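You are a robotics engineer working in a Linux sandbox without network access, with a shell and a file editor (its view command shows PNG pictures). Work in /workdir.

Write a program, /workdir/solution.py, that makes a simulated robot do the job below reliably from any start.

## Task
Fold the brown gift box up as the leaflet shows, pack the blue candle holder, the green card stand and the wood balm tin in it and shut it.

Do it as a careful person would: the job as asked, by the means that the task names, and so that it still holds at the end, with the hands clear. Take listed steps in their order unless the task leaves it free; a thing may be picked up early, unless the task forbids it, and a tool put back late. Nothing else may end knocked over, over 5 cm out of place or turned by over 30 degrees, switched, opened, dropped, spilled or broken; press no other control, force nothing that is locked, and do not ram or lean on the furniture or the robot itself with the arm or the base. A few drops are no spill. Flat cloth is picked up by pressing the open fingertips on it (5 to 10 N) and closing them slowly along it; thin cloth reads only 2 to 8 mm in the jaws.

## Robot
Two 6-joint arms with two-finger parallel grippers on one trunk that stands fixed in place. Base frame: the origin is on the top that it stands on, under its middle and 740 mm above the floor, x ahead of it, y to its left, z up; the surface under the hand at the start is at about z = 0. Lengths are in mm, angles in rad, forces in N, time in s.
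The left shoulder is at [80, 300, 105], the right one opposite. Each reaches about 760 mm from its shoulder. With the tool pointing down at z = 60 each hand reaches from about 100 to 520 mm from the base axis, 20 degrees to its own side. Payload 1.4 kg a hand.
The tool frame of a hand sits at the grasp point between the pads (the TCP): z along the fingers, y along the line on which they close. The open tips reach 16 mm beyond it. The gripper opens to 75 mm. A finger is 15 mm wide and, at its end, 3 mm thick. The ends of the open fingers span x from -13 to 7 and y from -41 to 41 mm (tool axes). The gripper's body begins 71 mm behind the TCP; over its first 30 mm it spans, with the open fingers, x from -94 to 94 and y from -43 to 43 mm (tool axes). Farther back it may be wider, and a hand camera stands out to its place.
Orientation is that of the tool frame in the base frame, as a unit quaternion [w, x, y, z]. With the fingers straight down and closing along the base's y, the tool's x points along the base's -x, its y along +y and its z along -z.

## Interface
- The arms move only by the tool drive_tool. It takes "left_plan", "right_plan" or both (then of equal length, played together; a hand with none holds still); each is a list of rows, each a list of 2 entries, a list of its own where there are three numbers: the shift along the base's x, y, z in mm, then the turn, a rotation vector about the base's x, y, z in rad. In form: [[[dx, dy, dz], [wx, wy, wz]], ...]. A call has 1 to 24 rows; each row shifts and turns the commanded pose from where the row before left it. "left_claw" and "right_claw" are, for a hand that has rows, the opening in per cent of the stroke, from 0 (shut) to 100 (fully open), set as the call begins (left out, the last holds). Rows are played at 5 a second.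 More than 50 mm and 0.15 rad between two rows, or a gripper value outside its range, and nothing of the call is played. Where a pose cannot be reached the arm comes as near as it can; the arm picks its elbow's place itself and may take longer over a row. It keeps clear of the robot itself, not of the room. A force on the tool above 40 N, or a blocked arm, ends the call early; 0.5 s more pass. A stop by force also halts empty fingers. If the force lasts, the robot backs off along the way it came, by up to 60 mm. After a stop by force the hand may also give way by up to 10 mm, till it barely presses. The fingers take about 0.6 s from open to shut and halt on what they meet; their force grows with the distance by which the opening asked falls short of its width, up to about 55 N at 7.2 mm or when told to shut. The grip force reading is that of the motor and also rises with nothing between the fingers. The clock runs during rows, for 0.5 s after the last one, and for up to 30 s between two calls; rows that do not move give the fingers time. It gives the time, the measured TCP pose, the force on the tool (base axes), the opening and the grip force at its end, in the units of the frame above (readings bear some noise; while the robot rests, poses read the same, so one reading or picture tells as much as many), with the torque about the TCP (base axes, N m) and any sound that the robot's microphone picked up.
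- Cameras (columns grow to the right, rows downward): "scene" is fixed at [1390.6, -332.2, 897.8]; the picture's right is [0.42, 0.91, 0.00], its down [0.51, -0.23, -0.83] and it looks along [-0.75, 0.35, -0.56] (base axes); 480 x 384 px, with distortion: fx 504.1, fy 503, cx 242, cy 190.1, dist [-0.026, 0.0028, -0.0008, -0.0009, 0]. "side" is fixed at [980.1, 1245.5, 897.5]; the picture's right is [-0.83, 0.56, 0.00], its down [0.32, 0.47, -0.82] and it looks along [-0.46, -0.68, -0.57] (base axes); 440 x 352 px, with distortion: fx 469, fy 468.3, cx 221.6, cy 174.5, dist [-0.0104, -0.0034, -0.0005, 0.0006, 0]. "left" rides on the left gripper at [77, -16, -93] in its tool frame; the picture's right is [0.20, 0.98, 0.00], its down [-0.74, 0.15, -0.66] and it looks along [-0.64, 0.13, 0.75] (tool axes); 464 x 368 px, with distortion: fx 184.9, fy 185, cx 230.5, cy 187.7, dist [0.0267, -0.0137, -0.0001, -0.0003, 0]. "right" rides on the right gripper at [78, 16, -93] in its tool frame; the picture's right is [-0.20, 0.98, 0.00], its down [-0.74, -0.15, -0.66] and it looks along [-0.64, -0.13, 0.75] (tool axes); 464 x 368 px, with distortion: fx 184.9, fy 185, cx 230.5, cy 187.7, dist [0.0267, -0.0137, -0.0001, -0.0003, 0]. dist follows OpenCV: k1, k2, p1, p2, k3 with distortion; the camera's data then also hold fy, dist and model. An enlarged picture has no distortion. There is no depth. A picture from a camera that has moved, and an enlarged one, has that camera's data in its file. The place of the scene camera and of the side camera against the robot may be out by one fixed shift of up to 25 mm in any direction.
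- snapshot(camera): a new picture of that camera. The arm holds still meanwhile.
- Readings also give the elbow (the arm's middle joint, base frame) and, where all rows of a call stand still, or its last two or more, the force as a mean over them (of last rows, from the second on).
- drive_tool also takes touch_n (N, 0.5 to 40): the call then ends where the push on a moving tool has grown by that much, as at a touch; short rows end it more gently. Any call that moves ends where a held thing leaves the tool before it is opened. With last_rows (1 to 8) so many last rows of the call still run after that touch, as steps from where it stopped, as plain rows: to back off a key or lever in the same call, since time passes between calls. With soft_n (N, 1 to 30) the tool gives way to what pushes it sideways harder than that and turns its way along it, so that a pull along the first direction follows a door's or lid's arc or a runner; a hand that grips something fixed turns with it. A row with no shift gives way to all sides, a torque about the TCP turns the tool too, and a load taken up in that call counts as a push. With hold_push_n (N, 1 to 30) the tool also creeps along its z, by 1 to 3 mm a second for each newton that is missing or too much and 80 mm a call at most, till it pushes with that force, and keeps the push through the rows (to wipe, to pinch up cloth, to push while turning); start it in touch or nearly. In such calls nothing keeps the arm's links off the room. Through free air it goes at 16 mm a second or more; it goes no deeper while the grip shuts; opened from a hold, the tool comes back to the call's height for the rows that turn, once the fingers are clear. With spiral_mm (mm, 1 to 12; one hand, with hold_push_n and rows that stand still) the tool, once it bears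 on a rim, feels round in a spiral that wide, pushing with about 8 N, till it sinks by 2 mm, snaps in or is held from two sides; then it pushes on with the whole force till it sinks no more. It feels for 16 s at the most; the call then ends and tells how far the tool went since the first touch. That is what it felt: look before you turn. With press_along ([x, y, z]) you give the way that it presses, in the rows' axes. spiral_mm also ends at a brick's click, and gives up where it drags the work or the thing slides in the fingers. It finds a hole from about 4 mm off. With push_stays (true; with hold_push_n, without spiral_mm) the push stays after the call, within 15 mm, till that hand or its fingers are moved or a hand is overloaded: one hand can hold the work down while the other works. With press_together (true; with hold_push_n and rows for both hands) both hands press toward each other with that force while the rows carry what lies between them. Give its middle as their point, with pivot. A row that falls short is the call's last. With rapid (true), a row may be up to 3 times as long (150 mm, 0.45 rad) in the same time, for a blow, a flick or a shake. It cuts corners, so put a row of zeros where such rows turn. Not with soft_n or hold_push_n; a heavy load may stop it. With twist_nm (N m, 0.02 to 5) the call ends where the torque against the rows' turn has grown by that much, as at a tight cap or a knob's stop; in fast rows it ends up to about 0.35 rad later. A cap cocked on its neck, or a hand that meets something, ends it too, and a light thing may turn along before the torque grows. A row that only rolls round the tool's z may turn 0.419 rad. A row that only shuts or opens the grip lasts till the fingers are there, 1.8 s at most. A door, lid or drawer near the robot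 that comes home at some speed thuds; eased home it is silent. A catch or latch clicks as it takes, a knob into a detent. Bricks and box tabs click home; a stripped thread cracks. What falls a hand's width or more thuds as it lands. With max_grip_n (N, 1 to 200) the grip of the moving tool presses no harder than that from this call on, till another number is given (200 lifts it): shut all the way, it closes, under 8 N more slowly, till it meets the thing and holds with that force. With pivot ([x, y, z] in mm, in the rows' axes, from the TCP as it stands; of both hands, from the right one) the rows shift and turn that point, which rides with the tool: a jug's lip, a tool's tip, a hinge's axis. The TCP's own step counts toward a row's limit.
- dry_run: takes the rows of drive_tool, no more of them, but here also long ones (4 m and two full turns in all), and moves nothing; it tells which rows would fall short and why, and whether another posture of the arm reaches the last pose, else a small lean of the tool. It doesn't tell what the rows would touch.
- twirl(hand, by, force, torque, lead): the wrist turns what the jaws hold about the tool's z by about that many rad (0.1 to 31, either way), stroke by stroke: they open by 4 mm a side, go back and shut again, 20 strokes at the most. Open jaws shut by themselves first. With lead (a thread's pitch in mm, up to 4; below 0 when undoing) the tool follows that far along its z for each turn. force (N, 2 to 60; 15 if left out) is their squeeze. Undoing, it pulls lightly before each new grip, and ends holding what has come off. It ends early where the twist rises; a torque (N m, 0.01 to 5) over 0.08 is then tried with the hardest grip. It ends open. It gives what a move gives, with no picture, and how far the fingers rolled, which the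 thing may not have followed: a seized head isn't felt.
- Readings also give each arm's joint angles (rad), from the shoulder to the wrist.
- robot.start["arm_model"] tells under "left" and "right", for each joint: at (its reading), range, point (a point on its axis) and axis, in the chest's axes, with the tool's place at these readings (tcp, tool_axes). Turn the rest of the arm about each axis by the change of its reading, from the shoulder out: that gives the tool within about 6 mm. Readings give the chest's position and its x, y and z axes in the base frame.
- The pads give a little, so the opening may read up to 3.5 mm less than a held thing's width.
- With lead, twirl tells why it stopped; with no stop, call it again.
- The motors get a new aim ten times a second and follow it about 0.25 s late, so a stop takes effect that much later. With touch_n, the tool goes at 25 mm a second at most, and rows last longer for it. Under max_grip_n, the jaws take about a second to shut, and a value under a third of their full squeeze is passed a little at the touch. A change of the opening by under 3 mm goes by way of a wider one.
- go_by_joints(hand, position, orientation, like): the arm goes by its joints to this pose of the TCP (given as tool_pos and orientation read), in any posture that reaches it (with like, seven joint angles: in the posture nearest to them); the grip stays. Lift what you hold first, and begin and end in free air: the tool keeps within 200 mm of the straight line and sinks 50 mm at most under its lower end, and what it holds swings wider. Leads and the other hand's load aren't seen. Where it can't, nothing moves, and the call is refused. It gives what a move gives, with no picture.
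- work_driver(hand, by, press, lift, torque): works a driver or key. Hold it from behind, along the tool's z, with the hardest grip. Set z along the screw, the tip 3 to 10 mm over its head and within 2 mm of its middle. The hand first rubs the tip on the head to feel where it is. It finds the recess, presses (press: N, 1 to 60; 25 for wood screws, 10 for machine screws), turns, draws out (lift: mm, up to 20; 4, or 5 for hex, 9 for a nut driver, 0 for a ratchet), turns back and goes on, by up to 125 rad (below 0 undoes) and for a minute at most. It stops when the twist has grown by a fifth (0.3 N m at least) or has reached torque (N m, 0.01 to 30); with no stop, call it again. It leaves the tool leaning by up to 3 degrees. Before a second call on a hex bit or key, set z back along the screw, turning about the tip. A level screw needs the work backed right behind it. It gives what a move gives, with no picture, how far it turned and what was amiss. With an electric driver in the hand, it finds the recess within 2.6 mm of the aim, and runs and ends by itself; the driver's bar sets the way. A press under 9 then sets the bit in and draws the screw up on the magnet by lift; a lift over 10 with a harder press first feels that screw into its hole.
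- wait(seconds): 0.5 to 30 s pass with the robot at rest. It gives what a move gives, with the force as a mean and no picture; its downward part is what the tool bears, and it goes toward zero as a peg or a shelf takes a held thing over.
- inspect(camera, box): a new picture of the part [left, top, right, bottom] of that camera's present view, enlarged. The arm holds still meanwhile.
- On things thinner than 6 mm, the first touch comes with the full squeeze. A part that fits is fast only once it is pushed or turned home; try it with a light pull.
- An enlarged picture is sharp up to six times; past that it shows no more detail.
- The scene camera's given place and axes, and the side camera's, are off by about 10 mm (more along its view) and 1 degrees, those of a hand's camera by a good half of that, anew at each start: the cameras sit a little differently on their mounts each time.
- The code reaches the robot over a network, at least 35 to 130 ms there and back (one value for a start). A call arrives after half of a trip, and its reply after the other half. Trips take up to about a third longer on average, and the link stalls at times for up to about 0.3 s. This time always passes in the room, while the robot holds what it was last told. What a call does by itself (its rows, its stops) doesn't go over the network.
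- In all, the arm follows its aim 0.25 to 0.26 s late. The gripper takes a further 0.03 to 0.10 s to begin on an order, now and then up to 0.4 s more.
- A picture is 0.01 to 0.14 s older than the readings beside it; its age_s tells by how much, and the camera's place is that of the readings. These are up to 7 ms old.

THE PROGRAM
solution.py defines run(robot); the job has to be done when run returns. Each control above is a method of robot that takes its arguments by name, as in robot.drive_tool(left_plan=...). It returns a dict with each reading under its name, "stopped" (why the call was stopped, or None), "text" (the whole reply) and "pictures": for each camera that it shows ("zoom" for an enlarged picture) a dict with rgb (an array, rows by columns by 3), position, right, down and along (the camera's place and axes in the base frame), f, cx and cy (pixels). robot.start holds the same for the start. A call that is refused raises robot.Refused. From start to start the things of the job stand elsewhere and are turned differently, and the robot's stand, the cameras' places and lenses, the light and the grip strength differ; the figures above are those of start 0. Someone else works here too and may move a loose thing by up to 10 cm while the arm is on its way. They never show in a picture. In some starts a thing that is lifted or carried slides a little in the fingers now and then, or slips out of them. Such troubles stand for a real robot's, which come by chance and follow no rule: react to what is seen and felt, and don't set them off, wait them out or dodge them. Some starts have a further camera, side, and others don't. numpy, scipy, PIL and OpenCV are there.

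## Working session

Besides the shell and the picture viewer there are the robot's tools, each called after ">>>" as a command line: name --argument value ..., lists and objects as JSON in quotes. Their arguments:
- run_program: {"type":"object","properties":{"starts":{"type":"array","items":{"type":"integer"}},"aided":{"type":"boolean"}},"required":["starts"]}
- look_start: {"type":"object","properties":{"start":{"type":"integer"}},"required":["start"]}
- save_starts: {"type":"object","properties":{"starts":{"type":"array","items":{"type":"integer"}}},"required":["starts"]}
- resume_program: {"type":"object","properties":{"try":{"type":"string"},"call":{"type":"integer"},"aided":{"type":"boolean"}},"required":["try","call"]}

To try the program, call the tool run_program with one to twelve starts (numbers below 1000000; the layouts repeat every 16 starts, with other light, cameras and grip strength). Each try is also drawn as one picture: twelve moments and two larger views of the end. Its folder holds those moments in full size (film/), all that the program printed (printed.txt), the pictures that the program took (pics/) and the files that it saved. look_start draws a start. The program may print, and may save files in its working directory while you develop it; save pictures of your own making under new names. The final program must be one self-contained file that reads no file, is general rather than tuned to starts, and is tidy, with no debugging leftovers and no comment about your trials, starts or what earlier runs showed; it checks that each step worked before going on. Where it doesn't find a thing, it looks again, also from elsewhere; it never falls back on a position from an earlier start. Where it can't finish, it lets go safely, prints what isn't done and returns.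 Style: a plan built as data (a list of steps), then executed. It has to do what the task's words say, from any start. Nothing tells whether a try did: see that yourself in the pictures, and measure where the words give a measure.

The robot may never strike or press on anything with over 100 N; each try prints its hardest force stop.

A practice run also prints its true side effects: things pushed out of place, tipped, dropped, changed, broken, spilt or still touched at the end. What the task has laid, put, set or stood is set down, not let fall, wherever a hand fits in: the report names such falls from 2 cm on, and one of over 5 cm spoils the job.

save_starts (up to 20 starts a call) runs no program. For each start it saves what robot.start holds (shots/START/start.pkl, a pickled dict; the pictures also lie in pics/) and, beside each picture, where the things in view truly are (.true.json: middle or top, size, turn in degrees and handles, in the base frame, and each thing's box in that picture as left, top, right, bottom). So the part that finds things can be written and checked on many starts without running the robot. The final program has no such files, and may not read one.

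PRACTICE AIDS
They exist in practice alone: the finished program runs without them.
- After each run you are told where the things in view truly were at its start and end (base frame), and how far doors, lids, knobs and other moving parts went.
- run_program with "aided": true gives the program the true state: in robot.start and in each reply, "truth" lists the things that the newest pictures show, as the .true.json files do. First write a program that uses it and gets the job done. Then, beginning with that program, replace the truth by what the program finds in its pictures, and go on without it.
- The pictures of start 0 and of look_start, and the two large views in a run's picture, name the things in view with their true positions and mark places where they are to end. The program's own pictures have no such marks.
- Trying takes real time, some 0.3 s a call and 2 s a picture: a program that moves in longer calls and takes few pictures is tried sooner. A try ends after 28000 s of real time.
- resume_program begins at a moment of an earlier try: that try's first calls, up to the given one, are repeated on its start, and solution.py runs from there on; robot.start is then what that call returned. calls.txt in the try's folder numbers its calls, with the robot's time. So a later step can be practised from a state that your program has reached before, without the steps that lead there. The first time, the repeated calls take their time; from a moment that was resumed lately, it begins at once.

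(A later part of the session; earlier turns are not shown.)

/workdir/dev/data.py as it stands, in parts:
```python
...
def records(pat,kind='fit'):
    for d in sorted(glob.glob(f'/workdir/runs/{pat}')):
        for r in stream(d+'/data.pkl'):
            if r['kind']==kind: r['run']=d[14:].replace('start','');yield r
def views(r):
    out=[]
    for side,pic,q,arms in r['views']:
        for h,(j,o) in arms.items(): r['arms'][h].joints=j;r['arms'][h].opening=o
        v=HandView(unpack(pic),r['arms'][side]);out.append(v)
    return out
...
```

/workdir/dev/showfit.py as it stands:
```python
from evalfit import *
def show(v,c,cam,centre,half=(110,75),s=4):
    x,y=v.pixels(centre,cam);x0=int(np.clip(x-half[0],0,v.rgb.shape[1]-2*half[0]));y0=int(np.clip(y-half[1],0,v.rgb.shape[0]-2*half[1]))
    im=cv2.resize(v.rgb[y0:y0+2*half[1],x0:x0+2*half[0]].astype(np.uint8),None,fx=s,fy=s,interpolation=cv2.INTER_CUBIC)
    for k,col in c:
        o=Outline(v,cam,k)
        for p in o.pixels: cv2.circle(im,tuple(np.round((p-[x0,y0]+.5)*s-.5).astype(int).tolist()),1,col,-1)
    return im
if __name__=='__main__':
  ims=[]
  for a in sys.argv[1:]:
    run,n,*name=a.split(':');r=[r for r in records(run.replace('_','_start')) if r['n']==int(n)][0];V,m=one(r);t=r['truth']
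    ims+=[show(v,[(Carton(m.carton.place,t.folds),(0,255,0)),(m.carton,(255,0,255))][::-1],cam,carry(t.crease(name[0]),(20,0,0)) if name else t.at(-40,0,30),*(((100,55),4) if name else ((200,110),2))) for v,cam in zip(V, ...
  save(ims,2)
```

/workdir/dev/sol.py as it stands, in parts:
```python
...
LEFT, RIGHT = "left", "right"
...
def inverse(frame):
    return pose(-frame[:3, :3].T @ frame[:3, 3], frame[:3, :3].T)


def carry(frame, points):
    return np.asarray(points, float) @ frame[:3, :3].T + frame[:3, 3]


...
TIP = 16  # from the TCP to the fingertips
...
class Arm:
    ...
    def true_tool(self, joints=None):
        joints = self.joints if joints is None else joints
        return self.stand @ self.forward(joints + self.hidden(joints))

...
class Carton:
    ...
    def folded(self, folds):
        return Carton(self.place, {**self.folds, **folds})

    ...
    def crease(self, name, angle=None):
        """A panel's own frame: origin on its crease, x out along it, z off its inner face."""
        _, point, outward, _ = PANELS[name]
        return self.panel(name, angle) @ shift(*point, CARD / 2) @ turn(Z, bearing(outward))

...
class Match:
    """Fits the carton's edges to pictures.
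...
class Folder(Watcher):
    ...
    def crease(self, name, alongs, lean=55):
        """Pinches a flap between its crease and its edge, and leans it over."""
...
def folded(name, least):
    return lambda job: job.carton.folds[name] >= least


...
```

```bash
cd /workdir; cat src/40_move.py src/50_look.py; cat dev/harness.py
```

```text
# ---------------------------------------------------------------- moving

PARKED = {LEFT: ((420, 480, 160), 20), RIGHT: ((330, -280, 170), 25)}


class Hands:
    """Moves the two arms to true poses."""

    def __init__(self, robot):
        self.robot = robot
        self.arms = {side: Arm(robot.start, side) for side in (LEFT, RIGHT)}
        self.goals = {side: arm.true_tool() for side, arm in self.arms.items()}
        self.clicks = 0

    def call(self, control, **arguments):
        try:
            reply = getattr(self.robot, control)(**arguments)
        except self.robot.Refused as refusal:
            raise Trouble(f"the robot refused a move: {refusal}") from refusal
        for arm in self.arms.values():
            arm.take(reply)
        self.clicks += "".join(re.findall("heard:.*", reply["text"])).count("click")
        return reply

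    def wait(self, seconds=0.5):
        self.call("wait", seconds=seconds)

    def drive(self, paths, claws, options):
        plans = {side + "_claw": min(100.0, 100 * opening / OPEN)
                 for side, opening in claws.items() if opening is not None}
        for side, path in paths.items():
            tools = [self.arms[side].forward(joints) for joints in [self.arms[side].aim] + path]
            plans[side + "_plan"] = [difference(a, b).reshape(2, 3).tolist() for a, b in zip(tools, tools[1:])]
        reply = self.call("drive_tool", **plans, **options)
        for side, path in paths.items():
            self.arms[side].aim = path[-1]
        return reply

    def play(self, paths, claws=None, carrying=False, **options):
        """Plays lists of motor angles, a row each. Card that leaves a hand that is not carrying it is no trouble."""
        count = max(map(len, paths.values()))
        paths = {side: path + path[-1:] * (count - len(path)) for side, path in paths.items()}
        for first in range(0, count, 24):
            reply = self.drive({side: path[first:first + 24] for side, path in paths.items()}, claws or {}, options)
            stop = reply["stopped"] or "".join(re.findall(".*out of reach", reply["text"]))
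            if not stop:
                continue
            played = first + max([int(row) - 1 for row in re.findall(r"row (\d+)", stop)] + [0])
            rests = {side: paths.get(side, [])[played:] or [arm.aim] for side, arm in self.arms.items()}
            for side in self.arms if reply["stopped"] else paths:
                self.arms[side].aim = self.arms[side].joints
            if carrying or "held thing" not in stop:
                self.goals = {side: arm.true_tool() for side, arm in self.arms.items()}
                raise Trouble(stop)
            self.play({side: self.rows(side, self.arms[side].aim, rest[0], 40) + rest[1:]
                       for side, rest in rests.items()}, claws, **options)
            return

    def rows(self, side, start, end, pace):
        """Motor angles from one posture to another, in rows of at most so many mm."""
        arm, count = self.arms[side], 1
        while True:
            path = [start + (end - start) * i / count for i in range(count + 1)]
            tools = [arm.forward(joints) for joints in path]
            steps = np.array([difference(a, b) for a, b in zip(tools, tools[1:])]).reshape(-1, 2, 3)
            excess = (np.linalg.norm(steps, axis=2) / [pace, 0.145]).max()
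            if excess <= 1:
                return path[1:]
            count = int(count * excess) + 1

    def route(self, side, targets, force=(0, 0, 0), pace=35):
        """Rows along straight lines through poses, each alone or paired with the force to exert there."""
        arm, path, last = self.arms[side], [self.arms[side].aim], self.goals[side]
        for target in targets:
            target, push = target if isinstance(target, tuple) else (target, force)
            step = difference(last, target)
            count = int(max(np.linalg.norm(step[:3]) / (0.9 * pace), np.linalg.norm(step[3:]) / 0.13)) + 1
            for i in range(1, count + 1):
                path += self.rows(side, path[-1], arm.order(advance(last, step * i / count), path[-1], push), pace)
            last = target
        self.goals[side] = last
        return path[1:]

    def move(self, side, *targets, claw=None, force=(0, 0, 0), pace=35, **options):
        self.play({side: self.route(side, targets, force, pace)}, {side: claw}, **options)

    def swing(self, side, target, claw=None):
        """Goes to a pose by the joints."""
        arm = self.arms[side]
        path = self.rows(side, arm.aim, arm.order(target, arm.home), 45)
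        self.goals[side] = target
        self.play({side: path}, {side: claw}, max_grip_n=200)

    def claw(self, side, opening, force=200):
        self.play({side: [self.arms[side].aim] * (2 if opening else 5)}, {side: opening}, max_grip_n=force)

    def grasp(self, side, what, least, most, force=200):
        """Shuts the jaws and checks by their opening that they hold the thing."""
        self.claw(side, 0, force)
        if not least <= self.arms[side].opening <= most:
            raise Trouble(f"the {side} hand missed the {what}")

    def lag(self, side):
        """How far something holds the fingertips above their goal."""
        return (carry(self.arms[side].true_tool(), TIP * Z) - carry(self.goals[side], TIP * Z))[2]

    def settle(self, side):
        """Nudges the joints of a free hand over the last bit, on which their friction has stopped them."""
        arm = self.arms[side]
        self.play({side: [arm.aim + np.clip(arm.aim - arm.joints, -0.025, 0.025)] * 3 + [arm.aim]})

    def park(self, side):
        parked = self.arms[side].held(*PARKED[side])
        if np.abs(self.goals[side] - parked).max() > 1:
            self.rise(side, 110)
            self.swing(side, parked, OPEN)
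            self.align(side)

    def rise(self, side, height):
        if self.goals[side][2, 3] < height - 1:
            self.move(side, shift(z=height - self.goals[side][2, 3]) @ self.goals[side])

    def let_go(self, side):
        """Frees a hand from whatever it touches, as far as it can."""
        arm = self.arms[side]
        with suppress(Trouble):
            self.move(side, shift(z=6) @ arm.true_tool())
            self.move(side, shift(z=6) @ self.goals[side], claw=(arm.opening + 22) * (arm.opening > 1), max_grip_n=200)
            self.move(side, self.goals[side] @ shift(z=-50), pace=15)
        with suppress(Trouble):
            self.rise(side, 110)

    def align(self, side):
        """Rows are relative and their sum drifts near the joints' ends; this sets the aim anew, in free air."""
        arm = self.arms[side]
        tool = arm.forward(arm.aim)
        self.call("go_by_joints", hand=side, position=tool[:3, 3].tolist(), like=np.insert(arm.aim, 2, 0).tolist(),
                  orientation=np.roll(Rotation.from_matrix(tool[:3, :3]).as_quat(), 1).tolist())


# ---------------------------------------------------------------- looking

# Postures (position, lean out, lean aside, roll) that show the work area and bend every joint differently.
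SURVEY = {
    LEFT: [((460, 370, 170), 25, -40, -90), ((410, 300, 130), 0, 20, -115), ((300, 220, 130), 10, 40, -105),
           ((340, 210, 110), 30, 0, -40), ((450, 240, 140), 15, 25, 5), ((470, 270, 140), 15, 5, -5),
           ((330, 380, 110), 30, -35, 50), ((340, 240, 120), 15, -45, 100), ((400, 180, 90), -5, -15, 110),
           ((350, 310, 100), 30, 15, 50), ((460, 130, 150), 25, 40, 85), ((380, 280, 110), 55, 0, 110)],
    RIGHT: [((310, 130, 180), 50, 35, 90), ((540, 120, 170), 50, 35, 90), ((290, 190, 160), 30, 30, 75),
            ((380, 140, 120), 20, -5, 80), ((280, 170, 90), 20, -30, 65), ((350, 190, 100), 35, -25, 60),
            ((440, 120, 120), 50, 45, -90), ((320, 80, 170), 30, 35, -110), ((320, 100, 160), 15, 10, -110),
            ((370, 200, 200), 45, -25, -105), ((320, 120, 140), 65, -10, -95), ((320, 90, 150), 75, 40, -110)],
}
# Pairs of postures (lean out, lean aside, roll) from which the left hand looks; the later ones are second looks.
LOOKOUTS = [[(12, -8, -70), (12, 12, 70)], [(8, -18, -40), (8, 22, 40)], [(14, 10, -95), (14, -8, 95)]]


LOCKED_FOLDS = ["front", "top", "inner", "side+", "side-", "front ear+", "front ear-"]
LID_SLANTS = [(22, 2), (36, 5), (80, 52), (84, 65), (86, 78), (90, 90)]  # how the back wall and the lid may rest
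GOOD_SHARE = 0.53


class Watcher:
    """Keeps track of the carton."""

    def __init__(self, robot):
        self.hands = Hands(robot)
        self.carton = None
        self.watched = None
        self.overlap = None  # where on the blank something lies over its rim

    @property
    def locked(self):
        """Whether both tabs have been heard to click home."""
        return self.hands.clicks >= 2

    def picture(self, side):
        self.hands.wait()
        return HandView(self.hands.robot.snapshot(camera=side)["pictures"][side], self.hands.arms[side])

    def survey(self):
        """Finds the flat blank, and learns from it where the hands truly are."""
        hands, views = self.hands, []
        for side, postures in SURVEY.items():
            for posture in postures:
                hands.swing(side, hands.arms[side].held(*posture), OPEN)
                views.append(self.picture(side))
            hands.park(side)
        blank = self.learn(views)
        again = locate(self.views_of(blank.at(-20, 0, 20), LOOKOUTS[0]), blank)
        if again.share < GOOD_SHARE or np.linalg.norm(again.carton.place - blank.place) > 5:
            raise Trouble("the blank has moved")
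        self.carton, covered = blank, overlaid(views, blank)
        if len(covered) > 5:
            self.overlap = carry(inverse(blank.frame), np.median(covered, 0))

    def learn(self, views):
        def matches(blank, views):
            return [Match([view], blank, camera=(14, 0.04)) for view in views]

        blank = max(blank_candidates(views), key=lambda blank: sum(m.count for m in matches(blank, views[:12:2])))
        good = [(view, match) for view, match in zip(views, matches(blank, views)) if match.share > GOOD_SHARE]
        arms = list(self.hands.arms.values())
        if any(sum(view.arm is arm for view, _ in good) < 7 for arm in arms):
            raise Trouble("too few pictures show the blank")
        return calibrate(arms, good, blank)

    def lookout(self, target, posture):
        """The left tool where its camera sees a point well clear of the fingers."""
        arm = self.hands.arms[LEFT]
        tool = arm.held(target, *posture)
        return pose(target - carry(tool @ arm.mount @ turn(X, 20), 260 * Z)) @ tool

    def views_of(self, target, postures):
        hands, views = self.hands, []
        tools = [self.lookout(np.array(target), posture) for posture in postures]
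        for tool in sorted(tools, key=lambda tool: np.linalg.norm(difference(hands.goals[LEFT], tool)[3:])):
            hands.swing(LEFT, tool, OPEN)
            if not views:
                hands.align(LEFT)
            views.append(self.picture(LEFT))
        return views

    def fit(self, views, names):
        guess = self.carton.folded(dict.fromkeys(LOCKED_FOLDS * self.locked, 89.5))
        loose = [name for name in NAMES[1:] if not (self.locked and name in LOCKED_FOLDS) and (
            name in names or abs(guess.folds[name]) > 3 or "ear" in name and guess.folds[PANELS[name][0]] > 75)]
        slants = LID_SLANTS if "lid" in names else []
        return measure(views, [guess] + [guess.folded(dict(zip(LONG_FOLDS, s))) for s in slants], loose, names)

    def look(self, *names, doubt=False):
        """Measures the carton anew, the named panels above all; in doubt it looks again from elsewhere."""
        middles = [self.carton.crease(name)[:3, 3] for name in names or ["floor"]]
        target = (self.carton.at(-20, 0, 40) + np.mean(middles, 0)) / 2
        bent = [*names, *(name for name, angle in self.carton.folds.items() if angle > 15)]
        views, match = [], None
        for postures in LOOKOUTS:
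            try:
                views += self.views_of(target, postures)
            except Trouble:
                self.hands.let_go(LEFT)
            if len(views) > 2 * doubt:
                match = self.fit(views, bent if len(views) > 2 else names)
                if match.share > GOOD_SHARE:
                    break
        if not match or match.share < 0.35:
            raise Trouble("the box is not to be seen")
        self.carton, self.watched = match.carton, names


"""development harness: run = make(...).  out.txt: a line an attempt; trace.txt: a line a call; data.pkl: pictures + truth; state.pkl: for resume"""
import os; os.environ['OMP_NUM_THREADS']=os.environ['OPENBLAS_NUM_THREADS']='1'
import sys,pickle,traceback,time,shutil,copy
import sol
from sol import *
from spy import SH
cv2.setNumThreads(1)
I=lambda v:' '.join('%.0f'%x for x in v)
def short(k): return k.replace('front ear','fe').replace('back ear','be').replace('side','s').replace('wing','w')
def where(n=2): return ' '.join([f'{f.name}:{f.lineno}' for f in traceback.extract_stack() if f.filename.endswith('sol.py') and f.name not in('execute','attempt','<lambda>','play','drive','call','move','swing','claw','wait')][:n])
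def stream(path):
    with open(path,'rb') as f:
        while True:
            try: yield pickle.load(f)
            except EOFError: return
class Spy:
    def __init__(s,robot):
        s.r=robot;s.start=robot.start;s.Refused=robot.Refused;s.f=open('out.txt','w');s.tr=open('trace.txt','w');s.job=None;s.t=0;s.n=0
        s.folds={};s.place=None;s.tilt=0;s.things={};s.shown={};s.note(robot.start);s.G=np.eye(4)
    def p(s,*a): print(*a,file=s.f,flush=True);print('#',*a,file=s.tr,flush=True)
    def note(s,r):
        s.fresh=set()
        for t in r.get('truth') or []:
            s.things[t['name']]=t;k=SH.get(t['name'][15:])
            if 'moves' in t and k: s.folds[k]=t['now'];s.fresh.add(k)
            if t['name']=='brown gift box': s.place=np.array([*t['centre'][:2],wrapped(t['yaw']-90)]);s.tilt=t['tilt']
    def state(s,shown,tol=1.5):
        if s.place is None: return ''
        ch={k:v for k,v in sorted(s.folds.items()) if abs(v-shown.get(k,0))>tol};shown.update(ch)
        return f"| {I(s.place)}{' t%d'%s.tilt if s.tilt else ''} "+' '.join(f'{short(k)}={v:.0f}' for k,v in ch.items())
    def truth(s):
        if s.place is None: return None
        F=s.G@on_table(*s.place);return Carton([*F[:2,3],bearing(F[:,0])]).folded(s.folds)
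    def __getattr__(s,n):
        def f(**k):
            r=getattr(s.r,n)(**k);s.n+=1;s.note(r);s.t=r.get('t',s.t)
            if r.get('pictures'): s.pic=list(r['pictures'].values())[0]
            return r
        return f
def pack(p): return {**p,'rgb':cv2.imencode('.png',np.asarray(p['rgb']))[1]}
def unpack(p): return {**p,'rgb':cv2.imdecode(p['rgb'],1)}
def make(vision='truth',last=99,src=None,at=None,first=None,film=(),patch=None,each=None,limit=2100):
    def run(robot):
        g=Spy(robot);t0=time.time();shutil.copy(sol.__file__,'sol_used.py');data=open('data.pkl','wb');states=open('state.pkl','wb');shots=open('film.pkl','wb');shown={};cams={}
        def dump(f,x): pickle.dump(x,f);f.flush()
        def zoom(tag):
            for cam in('scene','side'):
                try:
                    if cam not in cams: cams[cam]=View(robot.snapshot(camera=cam)['pictures'][cam]);g.n+=1
                except robot.Refused: continue
                v=cams[cam];p=g.truth().at(-20,0,50);(x,y),(H,W)=v.pixels(p),v.rgb.shape[:2];a=min(210*v.focal[0]/np.linalg.norm(p-v.frame[:3,3]),W/2-1);b=a*H/W;x=np.clip(x,a,W-a);y=np.clip(y,b,H-b)
                g.inspect(camera=cam,box=[int(round(q)) for q in(x-a,y-b,x+a,y+b)]);dump(shots,(tag,cam,pack(g.pic)))
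        def call(H,control,**k):
            r=Hands.call(H,control,**k)
            if time.time()-t0>limit or g.tilt>40 or g.things.get('red t-shirt',{'centre':[-99]})['centre'][0]>40: raise RuntimeError('guard')
            if control!='wait':
                o=f'{g.n} {g.t:.0f} {where()}';M=(j.carton.frame if j.carton else np.eye(4))[:3,:3].T
                for h,A in H.arms.items():
                    if h+'_plan' in k or 'hand' in k: o+=f" {h[0].upper()} {I(M@(carry(A.true_tool(),16*Z)-carry(H.goals[h],16*Z)))} F {I(M@A.force)} o{A.opening:.0f}"
                bad=[l[:110] for l in r['text'].split('\n') if 'out of reach' in l or l.startswith('stopped') or 'heard' in l]
                print(o,g.state(g.shown),*bad,file=g.tr,flush=True)
                if bad and 'click' not in bad[0]: g.p('  !!',g.n,where(),*[b.replace('out of reach, approached as far as the arm can','') for b in bad])
                if 'pull' in where(3): g.p('  draw',o[:90],g.state({}) [:22],g.things.get('red t-shirt',{}).get('centre'))
                if any(f in where(3) for f in film) and 'look' not in where(3): zoom(f'{g.n} {where(1)}')
            return r
        class H2(Hands): pass
        H2.call=call
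        def diff(c):
            t=g.truth()
            if t is None: return ''
            e=c.place-t.place;e[2]=wrapped(e[2]);bad={short(k):round(c.folds[k]-t.folds[k]) for k in t.folds if abs(c.folds[k]-t.folds[k])>7}
            return f' ERR {I(e)} {bad}' if np.abs(e/[3.5,3.5,1.6]).max()>1 or bad else ''
        class J(Job):
            def picture(s,side,*a):
                v=Job.picture(s,side,*a);v.raw=(side,pack(g.pic),v.joints,{h:(A.joints,A.opening) for h,A in s.hands.arms.items()});return v
            def log(s,kind,views,*a): dump(data,dict(kind=kind,where=where(),n=g.n,step=s.step,args=a,views=[v.raw for v in views],prior=copy.deepcopy(s.carton),truth=g.truth(),G=g.G,things={k:t for k,t in g.things.items() if 'gift' not in k},arms=s.hands.arms))
            def learn(s,views):
                s.log('learn',views);t=g.truth()
                if vision=='truth':
                    M=[Match([v],t,camera=(12,.04)) for v in views];c=calibrate(list(s.hands.arms.values()),[(v,m) for v,m in zip(views,M) if m.share>.55],t);g.p('shares',I([100*m.share for m in M]))
                else: c=Job.learn(s,views)
                if t is not None:
                    g.p('gauge',(c.place-t.place).round(1))
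                    if np.abs(c.place-t.place).max()<15: g.G=on_table(*c.place[:2],(c.place[2]+t.place[2])/2)@inverse(t.frame)
                return c
            def fit(s,views,names,*a):
                s.log('fit',views,names,*a)
                if vision=='truth': return type('M',(),dict(carton=g.truth(),share=1))
                m=Job.fit(s,views,names,*a)
                if m.share<.58: g.p(f'  share {g.n} {m.share:.2f} {m.count}',diff(m.carton))
                return m
            def fit_lid(s,views):
                s.log('fit',views,());m=Job.fit_lid(s,views)
                if m.share<.5 or diff(m.carton): g.p(f'  glance {g.n} {m.share:.2f} {m.count}',diff(m.carton))
                return m
        def sight2(thing,views,*a):
            j.log('find',views,thing.name,*a);s=sight(thing,views,*a);t=g.things.get(thing.name)
            if t:
                p=carry(g.G,t['centre'])
                if (not s and len(views)>1) or s and (s.score<.66 or np.hypot(s.x-p[0],s.y-p[1])>6): g.p('  sight',g.n,thing.name,len(views),I(p),s and f'{s.score:.2f} {I([s.x-p[0],s.y-p[1]])}')
            elif not s: g.p('  not seen',g.n,thing.name)
            return s
        sol.sight=sight2
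        if src:
            st=[e for e in stream(f'/workdir/runs/{src}/state.pkl') if e['n']==at][0];j=J.__new__(J);vars(j).update(st['job']);j.hands=H2.__new__(H2);vars(j.hands).update(st['hands'],robot=g)
            g.G,g.n,g.folds,g.things=st['G'],at,{**st['folds'],**g.folds},{**st['things'],**g.things};start=st['index'] if first is None else first;shown.update(g.folds)
        else: j=J(g);j.hands.__class__=H2;start=0
        if patch: patch(j,g)
        real=sol.attempt
        def attempt(job,step):
            job.step=i=[id(x) for x in PLAN].index(id(step));c=time.process_time()
            if each: each(job,step,g)
            try: return real(job,step)
            finally:
                k=job.carton
                g.p(f'{i} {step.what[:22]} n{g.n} t{g.t:.0f} c{time.process_time()-c:.0f}',g.state(shown)+diff(k) if g.place is not None and k else k and f"{I(k.place)} "+' '.join(f'{short(n)}={k.folds[n]:.0f}' for n in step.watched))
                dump(states,dict(n=g.n,index=i,G=g.G,folds=g.folds,things=g.things,job={a:b for a,b in vars(job).items() if a!='hands'},hands={a:b for a,b in vars(job.hands).items() if a!='robot'}))
        sol.attempt=attempt;sol.print=lambda *a:g.p('  >',*[str(x)[:120] for x in a])
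        try:
            left=execute(j,PLAN[:last],start);g.p('LEFT UNDONE '+left[0].what if left else 'DONE')
        except Exception:
            e=traceback.format_exc().split('\n');g.p(*[l[-45:] for l in e if 'File' in l][2:],e[-2])
        g.p('real',round(time.time()-t0),'cpu',round(time.process_time()))
    return run
```

```bash
cd /workdir; cat dev/tuck.py; cat t; cat e
```

```text
import glob,re,sys
for f in sorted(glob.glob(f'/workdir/runs/{sys.argv[1]}*/trace.txt')):
    src=open(f.replace('trace.txt','sol_used.py')).read().split('\n');S={};o=''
    for l in open(f):
        if l[0]=='#' or '|' not in l: continue
        S.update(re.findall(r'(\S+)=(-?\d+)',l));m=re.search(r'shut:(\d+)',l)
        if m and any(k in src[int(m[1])-1] for k in sys.argv[2:]):
            t=re.search(r' t(\d+)',l.split('|')[1]);L=re.search(r' L (\S+ \S+ \S+)',l);R=re.search(r' R (\S+ \S+ \S+)',l)
            o+=f"| {S['back']} {S['lid']} f{S['flap']} t{t[1] if t else 0} {'L '+L[1] if L and R else ''} {'R '+R[1] if R else ''}"
    if o: print(f[14:17],f[23:26],o)
#!/bin/bash
# ./t RUN first last [all]
awk -v a=$2 -v b=$3 -v all=$4 '$1>=a && $1<=b && $1!="#" && (all || $0!~/ look:/)' /workdir/runs/$1/trace.txt | sed 's/ [a-z_]*:/ :/2' | cut -c1-160
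#!/bin/bash
# only the exceptions of a run
cd /workdir; n=${1:-$(ls -d runs/* | tail -1 | cut -c6-8)}; for d in runs/${n}*; do echo "== $d steps: $(grep -oE '^[0-9]+ ' $d/out.txt | uniq -c | awk '{printf "%s ", ($1>1?$2"x"$1:$2)}')"; grep -E "^ |ERR|^[A-Zr]" $d/out.txt | grep -vE "ERR -?[0-3] -?[0-3] -?[012] .'(flap|fe.)': -?([0-9]|1[0-2]).$" | grep -v "^  draw\|sight .* 1 .*None" | grep -v "held thing left.*measured\|  > .*stopped" | sed -E 's/^([0-9]+) ([a-z]+) .* (n[0-9]+) t[0-9]+ c[0-9]+ /\1 \2 \3 /; s/stopped in row [0-9]+ //; s/the force on the tool passed its limit at//; s/\(the reading.*//; s/; *the tool backed.*//' | cut -c1-150; done; true
```

```bash
cd /workdir; cat dev/hold.py; grep -n "def pointing" -A8 src/60_fold.py; python3 dev/hold.py 074; ls runs/075_start155 runs/075_start155/pics | tail -30
```

```text
import glob,re,sys; sys.path.insert(0,'/workdir/dev')
from harness import *
out=[]
for d in sorted(sum([glob.glob(f'/workdir/runs/{a}*') for a in sys.argv[1:]],[])):
    try: src=open(d+'/sol_used.py').read().split('\n')
    except OSError: continue
    S={};end=None
    for l in open(d+'/trace.txt'):
        if l[0]=='#' or '|' not in l: continue
        S.update(re.findall(r'(\S+)=(-?\d+)',l));m=re.search(r'shut:(\d+)',l)
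        if m and re.search(r'tuck\(.*on_flap, stages',src[int(m[1])-1]): end=l;break
    if not end: continue
    n=int(end.split()[0]);e=None
    for x in stream(d+'/data.pkl'):
        if x['kind']=='fit' and x['n']<n: e=x
    c=e['truth'];H=inverse(c.crease('lid'))@e['arms'][RIGHT].true_tool();p=carry(H,16*Z);t=re.search(r' t(\d+)',end.split('|')[1])
    out.append((int(S['lid'])+int(S['back'])-90,d[14:17],d[23:26],f"from {c.folds['lid']+c.folds['back']-90:.0f} tip {I(p)} pitch {np.degrees(H[2,2]):.0f} f{S['flap']} t{t[1] if t else 0}",re.search(r' R (.*) \|',end)[1]))
for o in sorted(out): print(*o)
18:def pointing(position, along, edge, corner=0):
19-    """The tool with its tips at a point, its fingers along one direction and their straight edge toward another."""
20-    across = unit(cross(along, edge))
21-    return pose(position, np.array([cross(across, unit(along)), across, unit(along)]).T) @ shift(-corner, 0, -TIP)
22-
23-
24-def on_hem(front, top, inner, out):
25-    """The u and z of a point on the outer face of the inner wall."""
26-    hem = Carton((0, 0, 0)).folded({"front": front, "top": top, "inner": inner})
75 074 138 from 62 tip 85 -60 2 pitch 2 f113 t0 -0 -1 2 F -2 -1 3 o5
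77 074 143 from 62 tip 87 -60 3 pitch 1 f115 t0 1 -2 3 F -1 0 3 o6
77 074 146 from 62 tip 85 -62 3 pitch 3 f114 t2 -1 0 6 F -2 1 3 o5
78 074 142 from 64 tip 85 -59 3 pitch 2 f115 t1 0 -1 3 F -2 0 3 o5
78 074 144 from 64 tip 87 -58 3 pitch 2 f114 t1 -0 1 4 F -2 -1 3 o5
78 074 147 from 63 tip 88 -56 4 pitch 1 f114 t0 1 -0 3 F -0 2 3 o6
78 074 150 from 63 tip 85 -61 2 pitch 3 f108 t0 -1 0 2 F -2 -1 2 o5
78 074 151 from 63 tip 88 -57 3 pitch 3 f115 t1 -0 0 3 F -3 -1 2 o5
78 074 163 from 64 tip 87 -61 2 pitch 3 f109 t0 -0 0 2 F -2 -0 3 o5
79 074 141 from 64 tip 88 -57 3 pitch 3 f107 t0 -0 -0 2 F -2 1 3 o5
831_right.json
831_right.png
842_left.json
842_left.png
844_right.json
844_right.png
847_left.json
847_left.png
849_right.json
849_right.png
856_left.json
856_left.png
858_right.json
858_right.png
881_left.json
881_left.png
884_left.json
884_left.png
906_left.json
906_left.png
909_left.json
909_left.png
930_left.json
930_left.png
933_left.json
933_left.png
955_left.json
955_left.png
958_left.json
958_left.png
```

```bash
cd /workdir; cat src/30_see.py; grep -n "class HandView" -A22 src/*.py | head -40; ls dev
```

```text
# ---------------------------------------------------------------- seeing

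class View:
    """A picture with its camera."""

    def __init__(self, picture):
        self.rgb = np.asarray(picture["rgb"])
        self.frame = pose(picture["position"],
                          squared_up([picture["right"], picture["down"], picture["along"]]))
        self.focal = np.array([picture["f"], picture.get("fy", picture["f"])])
        self.centre = np.array([picture["cx"], picture["cy"]])
        self.lens = np.array(picture.get("dist", np.zeros(5)))

    def pixels(self, points, frame=None):
        local = carry(inverse(self.frame if frame is None else frame), points)
        x, y = np.moveaxis(local[..., :2] / np.maximum(local[..., 2:], 1), -1, 0)
        k1, k2, p1, p2, k3 = self.lens
        rr = np.minimum(x * x + y * y, 3)
        xy = np.clip(x * y, -3, 3)
        gain = 1 + k1 * rr + k2 * rr ** 2 + k3 * rr ** 3
        return np.stack([x * gain + 2 * p1 * xy + p2 * (rr + 2 * np.minimum(x * x, 3)),
                         y * gain + 2 * p2 * xy + p1 * (rr + 2 * np.minimum(y * y, 3))], -1) * self.focal + self.centre


src/32_match.py:15:class HandView(View):
src/32_match.py-16-    """A hand camera's picture, its colours balanced on the grey gripper at its lower edge."""
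src/32_match.py-17-
src/32_match.py-18-    def __init__(self, picture, arm):
src/32_match.py-19-        super().__init__(picture)
src/32_match.py-20-        self.arm = arm
src/32_match.py-21-        self.joints = arm.solve(self.frame @ inverse(arm.mount), arm.joints)
src/32_match.py-22-        rows, columns = self.rgb.shape[:2]
src/32_match.py-23-        grey = self.rgb[int(0.82 * rows):, int(0.35 * columns):int(0.65 * columns)].mean((0, 1))
src/32_match.py-24-        self.log = np.log(blur(self.rgb * grey.mean() / grey, 0.6) + 8)
src/32_match.py-25-        red, green, blue = np.moveaxis(self.log, 2, 0)
src/32_match.py-26-        self.hue = green - 0.6 * red - 0.4 * blue  # higher on card than on wood
src/32_match.py-27-        self.tone = np.dstack([green, 3.5 * self.hue])
src/32_match.py-28-        self.warmth = blur(red - blue, 1.2)
src/32_match.py-29-        robot = ((self.warmth < 0.25) & (green < np.log(130))).astype(np.uint8)
src/32_match.py-30-        robot = cv2.morphologyEx(robot, cv2.MORPH_OPEN, np.ones((4, 4)))
src/32_match.py-31-        if self.frame[2, 2] > -0.2:  # Seen from the side, what is dark above the fingertips is the room.
src/32_match.py-32-            robot[:int(0.4 * rows)] = 0
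src/32_match.py-33-        robot[[0, -1]] = robot[:, [0, -1]] = 1
src/32_match.py-34-        self.clear = 1 - cv2.dilate(robot, np.ones((9, 9))).astype(np.float32)
src/32_match.py-35-
src/32_match.py-36-    @property
src/32_match.py-37-    def camera(self):
__pycache__
body.py
build.py
data.py
draw.py
ed.py
evalfind.py
evalfit.py
evalglance.py
evallearn.py
exp.py
fake.py
film.py
harness.py
hold.py
hook.py
mont.py
old
showfit.py
sol.py
sol_old.py
spy.py
tuck.py
```

```bash
cd /workdir; cat dev/evalglance.py dev/data.py
```

```text
from showfit import *
rng=np.random.default_rng(1)
for r in records(sys.argv[1]):
    if 'shut' in r['where']:
        V=views(r);t=r['truth'];E=[]
        for k in range(6):
            p=Carton(t.place+rng.normal(0,(5,4,1.5)),t.folds);d=rng.normal(0,5);p.folds['back']+=d;p.folds['lid']+=rng.normal(0,3)-d
            m=Match(V,p,camera=(1.5,.006),place=(8,2),folds=('back','lid','wing+','wing-'),reaches=(24,12,4,2.5,2));c=m.carton
            E.append([*(c.place-t.place),*[c.folds[n]-t.folds[n] for n in('back','lid')],*carry(inverse(t.crease('lid'))@c.crease('lid'),(86,-62,0)),100*m.share,m.count])
        print(r['run'],r['n'],I([v.frame[2,2]*100 for v in V]),np.median(E,0),np.ptp(E,axis=0)[:8])
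import sys,glob; sys.path.insert(0,'/workdir/dev')
from harness import *
np.set_printoptions(suppress=True,linewidth=170,precision=1)
Thing.__new__.__defaults__=(None,None)
def records(pat,kind='fit'):
    for d in sorted(glob.glob(f'/workdir/runs/{pat}')):
        for r in stream(d+'/data.pkl'):
            if r['kind']==kind: r['run']=d[14:].replace('start','');yield r
def views(r):
    out=[]
    for side,pic,q,arms in r['views']:
        for h,(j,o) in arms.items(): r['arms'][h].joints=j;r['arms'][h].opening=o
        v=HandView(unpack(pic),r['arms'][side]);out.append(v)
    return out
def save(ims,cols=3,f='m0'):
    ims=ims+[0*ims[0]]*(-len(ims)%cols);cv2.imwrite(f'/workdir/pics/{f}.png',np.vstack([np.hstack(ims[i:i+cols]) for i in range(0,len(ims),cols)])[...,::-1])
def label(im,t): im=np.ascontiguousarray(im);cv2.putText(im,t,(3,14),0,.5,(255,255,0),1);return im
```

```bash
cd /workdir/dev; cat > evalhold.py <<'E'
from data import *
rows={}
for pat in sys.argv[1:]:
  for r in records(pat):
    if 'measure_hold' in r['where']:
        V=views(r);t=r['truth']
        m=Match(V,r['prior'],(1.5,.006),(8,2),('back','lid','wing+','wing-'),(24,12,4,2.5,2));c=m.carton
        tip=carry(r['arms'][RIGHT].true_tool(),TIP*Z)
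        pt=carry(inverse(t.crease('lid')),tip);pc=carry(inverse(c.crease('lid')),tip)
        c2=c.folded({'lid':c.folds['lid']+np.degrees((pc[2]-2.8)/pc[0])})
        sl=lambda k:k.folds['lid']+k.folds['back']-90
        far=lambda k:carry(inverse(t.crease('lid'))@k.crease('lid'),(151,0,0))-(151,0,0)
        rows.setdefault(int(np.digitize(sl(t),(10,40))),[]).append([sl(t),pt[2],pc[2],sl(c)-sl(t),sl(c2)-sl(t),c.folds['back']-t.folds['back'],*far(c),far(c2)[2],100*m.share])
for k,v in sorted(rows.items()):
    v=np.array(v);print(k,len(v),'slant tipz(true) tipz(glance) err err2 backerr far(x y z) far2z share');print(' mean',v.mean(0));print(' sd  ',v.std(0));print(' min ',v.min(0));print(' max ',v.max(0))
print(np.array(rows[2]))
E
python3 evalhold.py '074*' '069*'
```

```text
0 18 slant tipz(true) tipz(glance) err err2 backerr far(x y z) far2z share
 mean [-8.7  2.   1.5  1.1  0.2 -0.6 -0.2  0.6  2.4  0.1 68.5]
 sd   [2.2 1.1 1.3 1.1 0.8 0.9 0.3 2.2 2.6 1.7 3.3]
 min  [-11.9   0.2  -1.   -0.9  -1.1  -2.8  -0.7  -3.2  -1.9  -2.9  61.1]
 max  [-1.8  4.1  3.8  2.9  1.9  1.9  0.7  7.   6.5  4.4 72.3]
1 18 slant tipz(true) tipz(glance) err err2 backerr far(x y z) far2z share
 mean [22.5  2.2 -0.2  1.2 -0.8  0.8 -0.1 -1.1  4.  -1.3 61.1]
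 sd   [ 1.   0.9  6.9  4.1  1.   2.4  1.4  1.6 12.   1.3  7.9]
 min  [ 20.8   0.7 -28.2  -1.   -3.6  -1.6  -5.7  -3.9  -1.6  -3.6  35. ]
 max  [24.3  3.9  3.8 18.   0.9  9.5  0.8  2.3 53.1  1.2 70.1]
2 22 slant tipz(true) tipz(glance) err err2 backerr far(x y z) far2z share
 mean [63.6  2.5  2.7 -0.3 -0.4  0.3  0.5 -1.2 -0.5 -0.7 64.7]
 sd   [1.1 0.7 1.7 1.2 0.5 1.3 1.1 1.1 3.  1.1 6.5]
 min  [ 61.6   1.4  -1.5  -4.3  -1.2  -2.8  -1.7  -2.8 -10.9  -2.9  40.9]
 max  [65.6  4.   7.4  3.1  0.8  3.3  2.6  1.6  7.3  1.8 70.7]
[[ 61.6   2.1  -1.5   3.1   0.3  -2.   -1.7  -1.6   7.3  -0.1  62.1]
 [ 63.6   3.1   2.7  -0.7  -0.8   1.3   2.6   1.6  -0.6  -0.8  69.6]
 [ 63.9   3.    3.7  -0.8  -0.2   0.1   1.2  -2.5  -1.6  -0.   66.2]
 [ 62.5   2.7   1.4  -0.1  -1.    1.1   1.7  -0.4   0.7  -1.8  69.8]
 [ 64.5   3.5   3.7  -0.4   0.1  -0.4   1.1  -0.3  -0.6   0.9  70.3]
 [ 62.2   3.3   4.7  -0.4   0.8   0.6  -0.9  -1.9  -1.5   1.8  69.3]
 [ 65.1   2.4   2.2  -0.2  -0.7   3.3   1.5  -2.2   0.1  -1.1  64.4]
 [ 63.3   4.    3.4  -0.6  -0.2   0.    2.1   0.3  -0.4   0.7  70.7]
 [ 62.8   1.8   2.2  -0.4  -0.9   1.2   1.3  -1.5  -0.4  -1.6  61.4]
 [ 63.1   2.7   2.8  -0.2  -0.2  -0.4   0.3   0.   -0.3  -0.3  56.2]
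 [ 63.9   2.2   2.9  -0.7  -0.7   0.2   1.5  -0.9  -1.2  -1.   69.8]
 [ 61.8   1.5   7.4  -4.3  -1.2  -2.8   0.1  -1.2 -10.9  -2.9  40.9]
 [ 64.    3.5   4.   -0.5   0.3   0.5   0.4  -0.9  -1.1   0.9  68. ]
 [ 65.6   1.4   2.2  -0.3  -0.7   1.3  -0.3  -2.8  -0.9  -2.   67. ]
 [ 63.4   1.7   2.7  -0.5  -0.6   0.9   0.4  -2.6  -1.1  -1.2  68.5]
 [ 63.1   1.5  -0.    1.6  -0.3  -1.5  -1.5  -2.3   3.5  -1.4  65.6]
 [ 63.6   2.7   2.1  -0.   -0.5   0.4   1.   -1.1   0.4  -0.8  66.7]
 [ 64.2   2.2   3.2  -0.6  -0.4  -0.3  -0.2  -1.1  -1.7  -1.   68.4]
 [ 65.6   1.9   1.3   0.4  -0.6   1.   -0.9  -0.7   0.6  -2.   66. ]
 [ 63.6   2.8   2.9  -0.4  -0.4  -0.4   1.1  -2.6  -0.6  -0.5  61.8]
 [ 65.5   1.7   1.7   0.2  -0.5   1.8  -0.8  -2.1  -0.   -1.8  64.8]
 [ 62.4   2.5   2.8  -0.1  -0.1   0.2   0.2  -0.1  -0.2  -0.1  57.1]]
```

```bash
cd /workdir; python3 dev/tuck.py 074 'tuck(self.on_flap' 'touch_lid'; python3 dev/tuck.py 069 'tuck(self.on_flap' 'touch_lid'; cat src/34_measure.py
```

```text
074 138 | 90 61 f119 t0 L 1 -2 1 R 1 -0 0| 90 75 f113 t0 L 2 -2 -1 R -0 -1 2| 90 75 f97 t0  | 90 78 f97 t0  
074 141 | 90 64 f115 t0 L 2 -2 -0 R 2 -1 1| 90 79 f107 t0 L 2 -2 -0 R -0 -0 2| 90 79 f97 t0  | 90 79 f97 t0  
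074 142 | 90 63 f121 t0 L 1 -2 1 R 1 -1 1| 90 78 f115 t1 L 2 -2 -0 R 0 -1 3| 90 78 f97 t0  | 90 78 f97 t0  
074 143 | 90 64 f122 t0 L 1 -1 1 R 2 -1 1| 90 77 f115 t0 L 1 -1 0 R 1 -2 3| 90 77 f97 t0  | 90 77 f97 t0  
074 144 | 90 64 f121 t0 L 2 1 -0 R 1 -0 0| 90 78 f114 t1 L 2 0 -1 R -0 1 4| 90 78 f97 t1  | 90 78 f97 t1  
074 146 | 90 64 f121 t0 L 2 -2 1 R 0 -1 1| 90 77 f114 t2 L 2 -1 0 R -1 0 6| 87 68 f117 t0 L 1 -2 1 R 1 -1 0| 87 80 f113 t0 L 1 -1 0 R 1 -1 1| 87 80 f94 t0  | 87 80 f94 t0  
074 147 | 90 63 f120 t0 L 1 -1 0 R 2 -0 1| 90 78 f114 t0 L 1 -2 0 R 1 -0 3| 90 78 f97 t0  | 90 78 f97 t0  
074 150 | 90 64 f116 t0 L 2 -2 1 R 1 -1 1| 90 78 f108 t0 L 3 -2 -1 R -1 0 2| 90 78 f97 t0  | 90 78 f97 t0  
074 151 | 90 62 f119 t0 L 2 -1 0 R 1 -0 1| 90 78 f115 t1 L 2 -1 -0 R -0 0 3| 90 78 f97 t1  | 90 78 f97 t0  
074 163 | 90 65 f116 t0 L 2 -4 1 R 1 -0 1| 90 78 f109 t0 L 3 -2 -0 R -0 0 2| 90 78 f97 t0  | 90 78 f97 t0  
069 128 | 90 68 f114 t3 L 4 -2 -1 R -3 1 0| 90 82 f105 t3 L 5 -2 -2 R -3 2 2| 90 82 f96 t3  | 90 82 f96 t3  
069 130 | 90 63 f123 t0 L 1 -2 1 R 1 -1 0| 90 77 f114 t2 L 1 -2 -1 R -0 -1 5| 87 68 f122 t0 L -0 -2 0 R 1 -1 -0| 87 80 f116 t1 L 0 -1 -2 R 0 -1 2| 87 80 f94 t1  | 87 80 f94 t0  
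069 137 | 90 64 f120 t0 L 2 -2 0 R 1 -0 1| 90 78 f114 t1 L 2 -2 -0 R -1 0 3| 90 78 f97 t1  | 90 78 f97 t1  
069 139 | 90 62 f120 t0 L 1 -0 2 R 1 -1 1| 90 76 f117 t1 L 2 -2 0 R 1 -2 2| 90 76 f97 t1  | 90 76 f97 t0  
069 140 | 90 63 f121 t0 L 1 -0 1 R 2 -1 1| 90 78 f114 t0 L 2 -1 0 R 0 -1 2| 90 78 f97 t0  | 90 78 f97 t0  
069 145 | 90 64 f89 t0 L -1 -1 2 R 1 -1 1| 90 79 f89 t2 L 1 -3 1 R -1 0 10| 86 70 f118 t0 L 2 -2 1 R 1 -0 -0| 86 81 f114 t1 L 3 -2 0 R -0 -1 2| 86 81 f93 t1  | 86 81 f93 t0  
069 148 | 90 63 f86 t1 L 1 -0 1 R 1 -1 1| 90 79 f86 t3 L 2 -2 0 R -1 -0 12| 86 71 f85 t0 L 0 -1 1 R 1 -1 -1| 86 82 f93 t1 L 1 -1 1 R 1 0 1| 86 82 f93 t0  | 86 82 f93 t0  
069 149 | 90 63 f121 t0 L 1 -2 1 R 1 0 1| 90 77 f114 t0 L 2 -2 -0 R 1 -1 3| 90 77 f97 t0  | 90 77 f97 t0  
LONG_FOLDS = ("back", "lid")


def locate(views, guess, offset=(0, 0, 0)):
    """The carton's place, and the slant of its lid once that is off the table."""
    return Match(views, Carton(guess.place + offset, guess.folds), place=(14, 5),
                 folds=LONG_FOLDS * int(guess.folds["back"] > 3), reaches=(36, 14, 4, 2.5))


def measure(views, guesses, loose, watched):
    """The carton near the best of some guesses; loose folds may differ a little, watched ones in any way."""
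    def best(offsets):
        return max((locate(views, *start) for start in product(guesses, offsets)),
                   key=lambda match: match.count * match.share)

    match = best([(0, 0, 0)])
    if match.share < 0.45:
        match = best(product((-35, 0, 35), (-35, 0, 35), (-15, 0, 15)))
    if match.share < 0.4:
        match = best(product(*[(-90, -45, 0, 45, 90)] * 2, (-20, 0, 20)))
    guess = match.guess
    carton = match.carton

    def scan(name, steps, stiffness):
        def evidence(angle):
            return sum(Outline(view, camera, carton.folded({name: angle})).evidence()
                       for view, camera in zip(views, match.cameras)) - stiffness * abs(angle - guess.folds[name])

        angles = carton.folds[name] + 3.5 * np.arange(-steps, steps + 1)
        carton.folds[name] = max([carton.folds[name], *angles[(angles > -15) & (angles < 108)]], key=evidence)

    for name in loose:
        if name not in LONG_FOLDS:
            scan(name, *((35, 0.05) if name in watched else (8, 0.3)))
    return Match(views, carton, place=(3, 1), folds=loose, reaches=(4, 2.5, 2))
```

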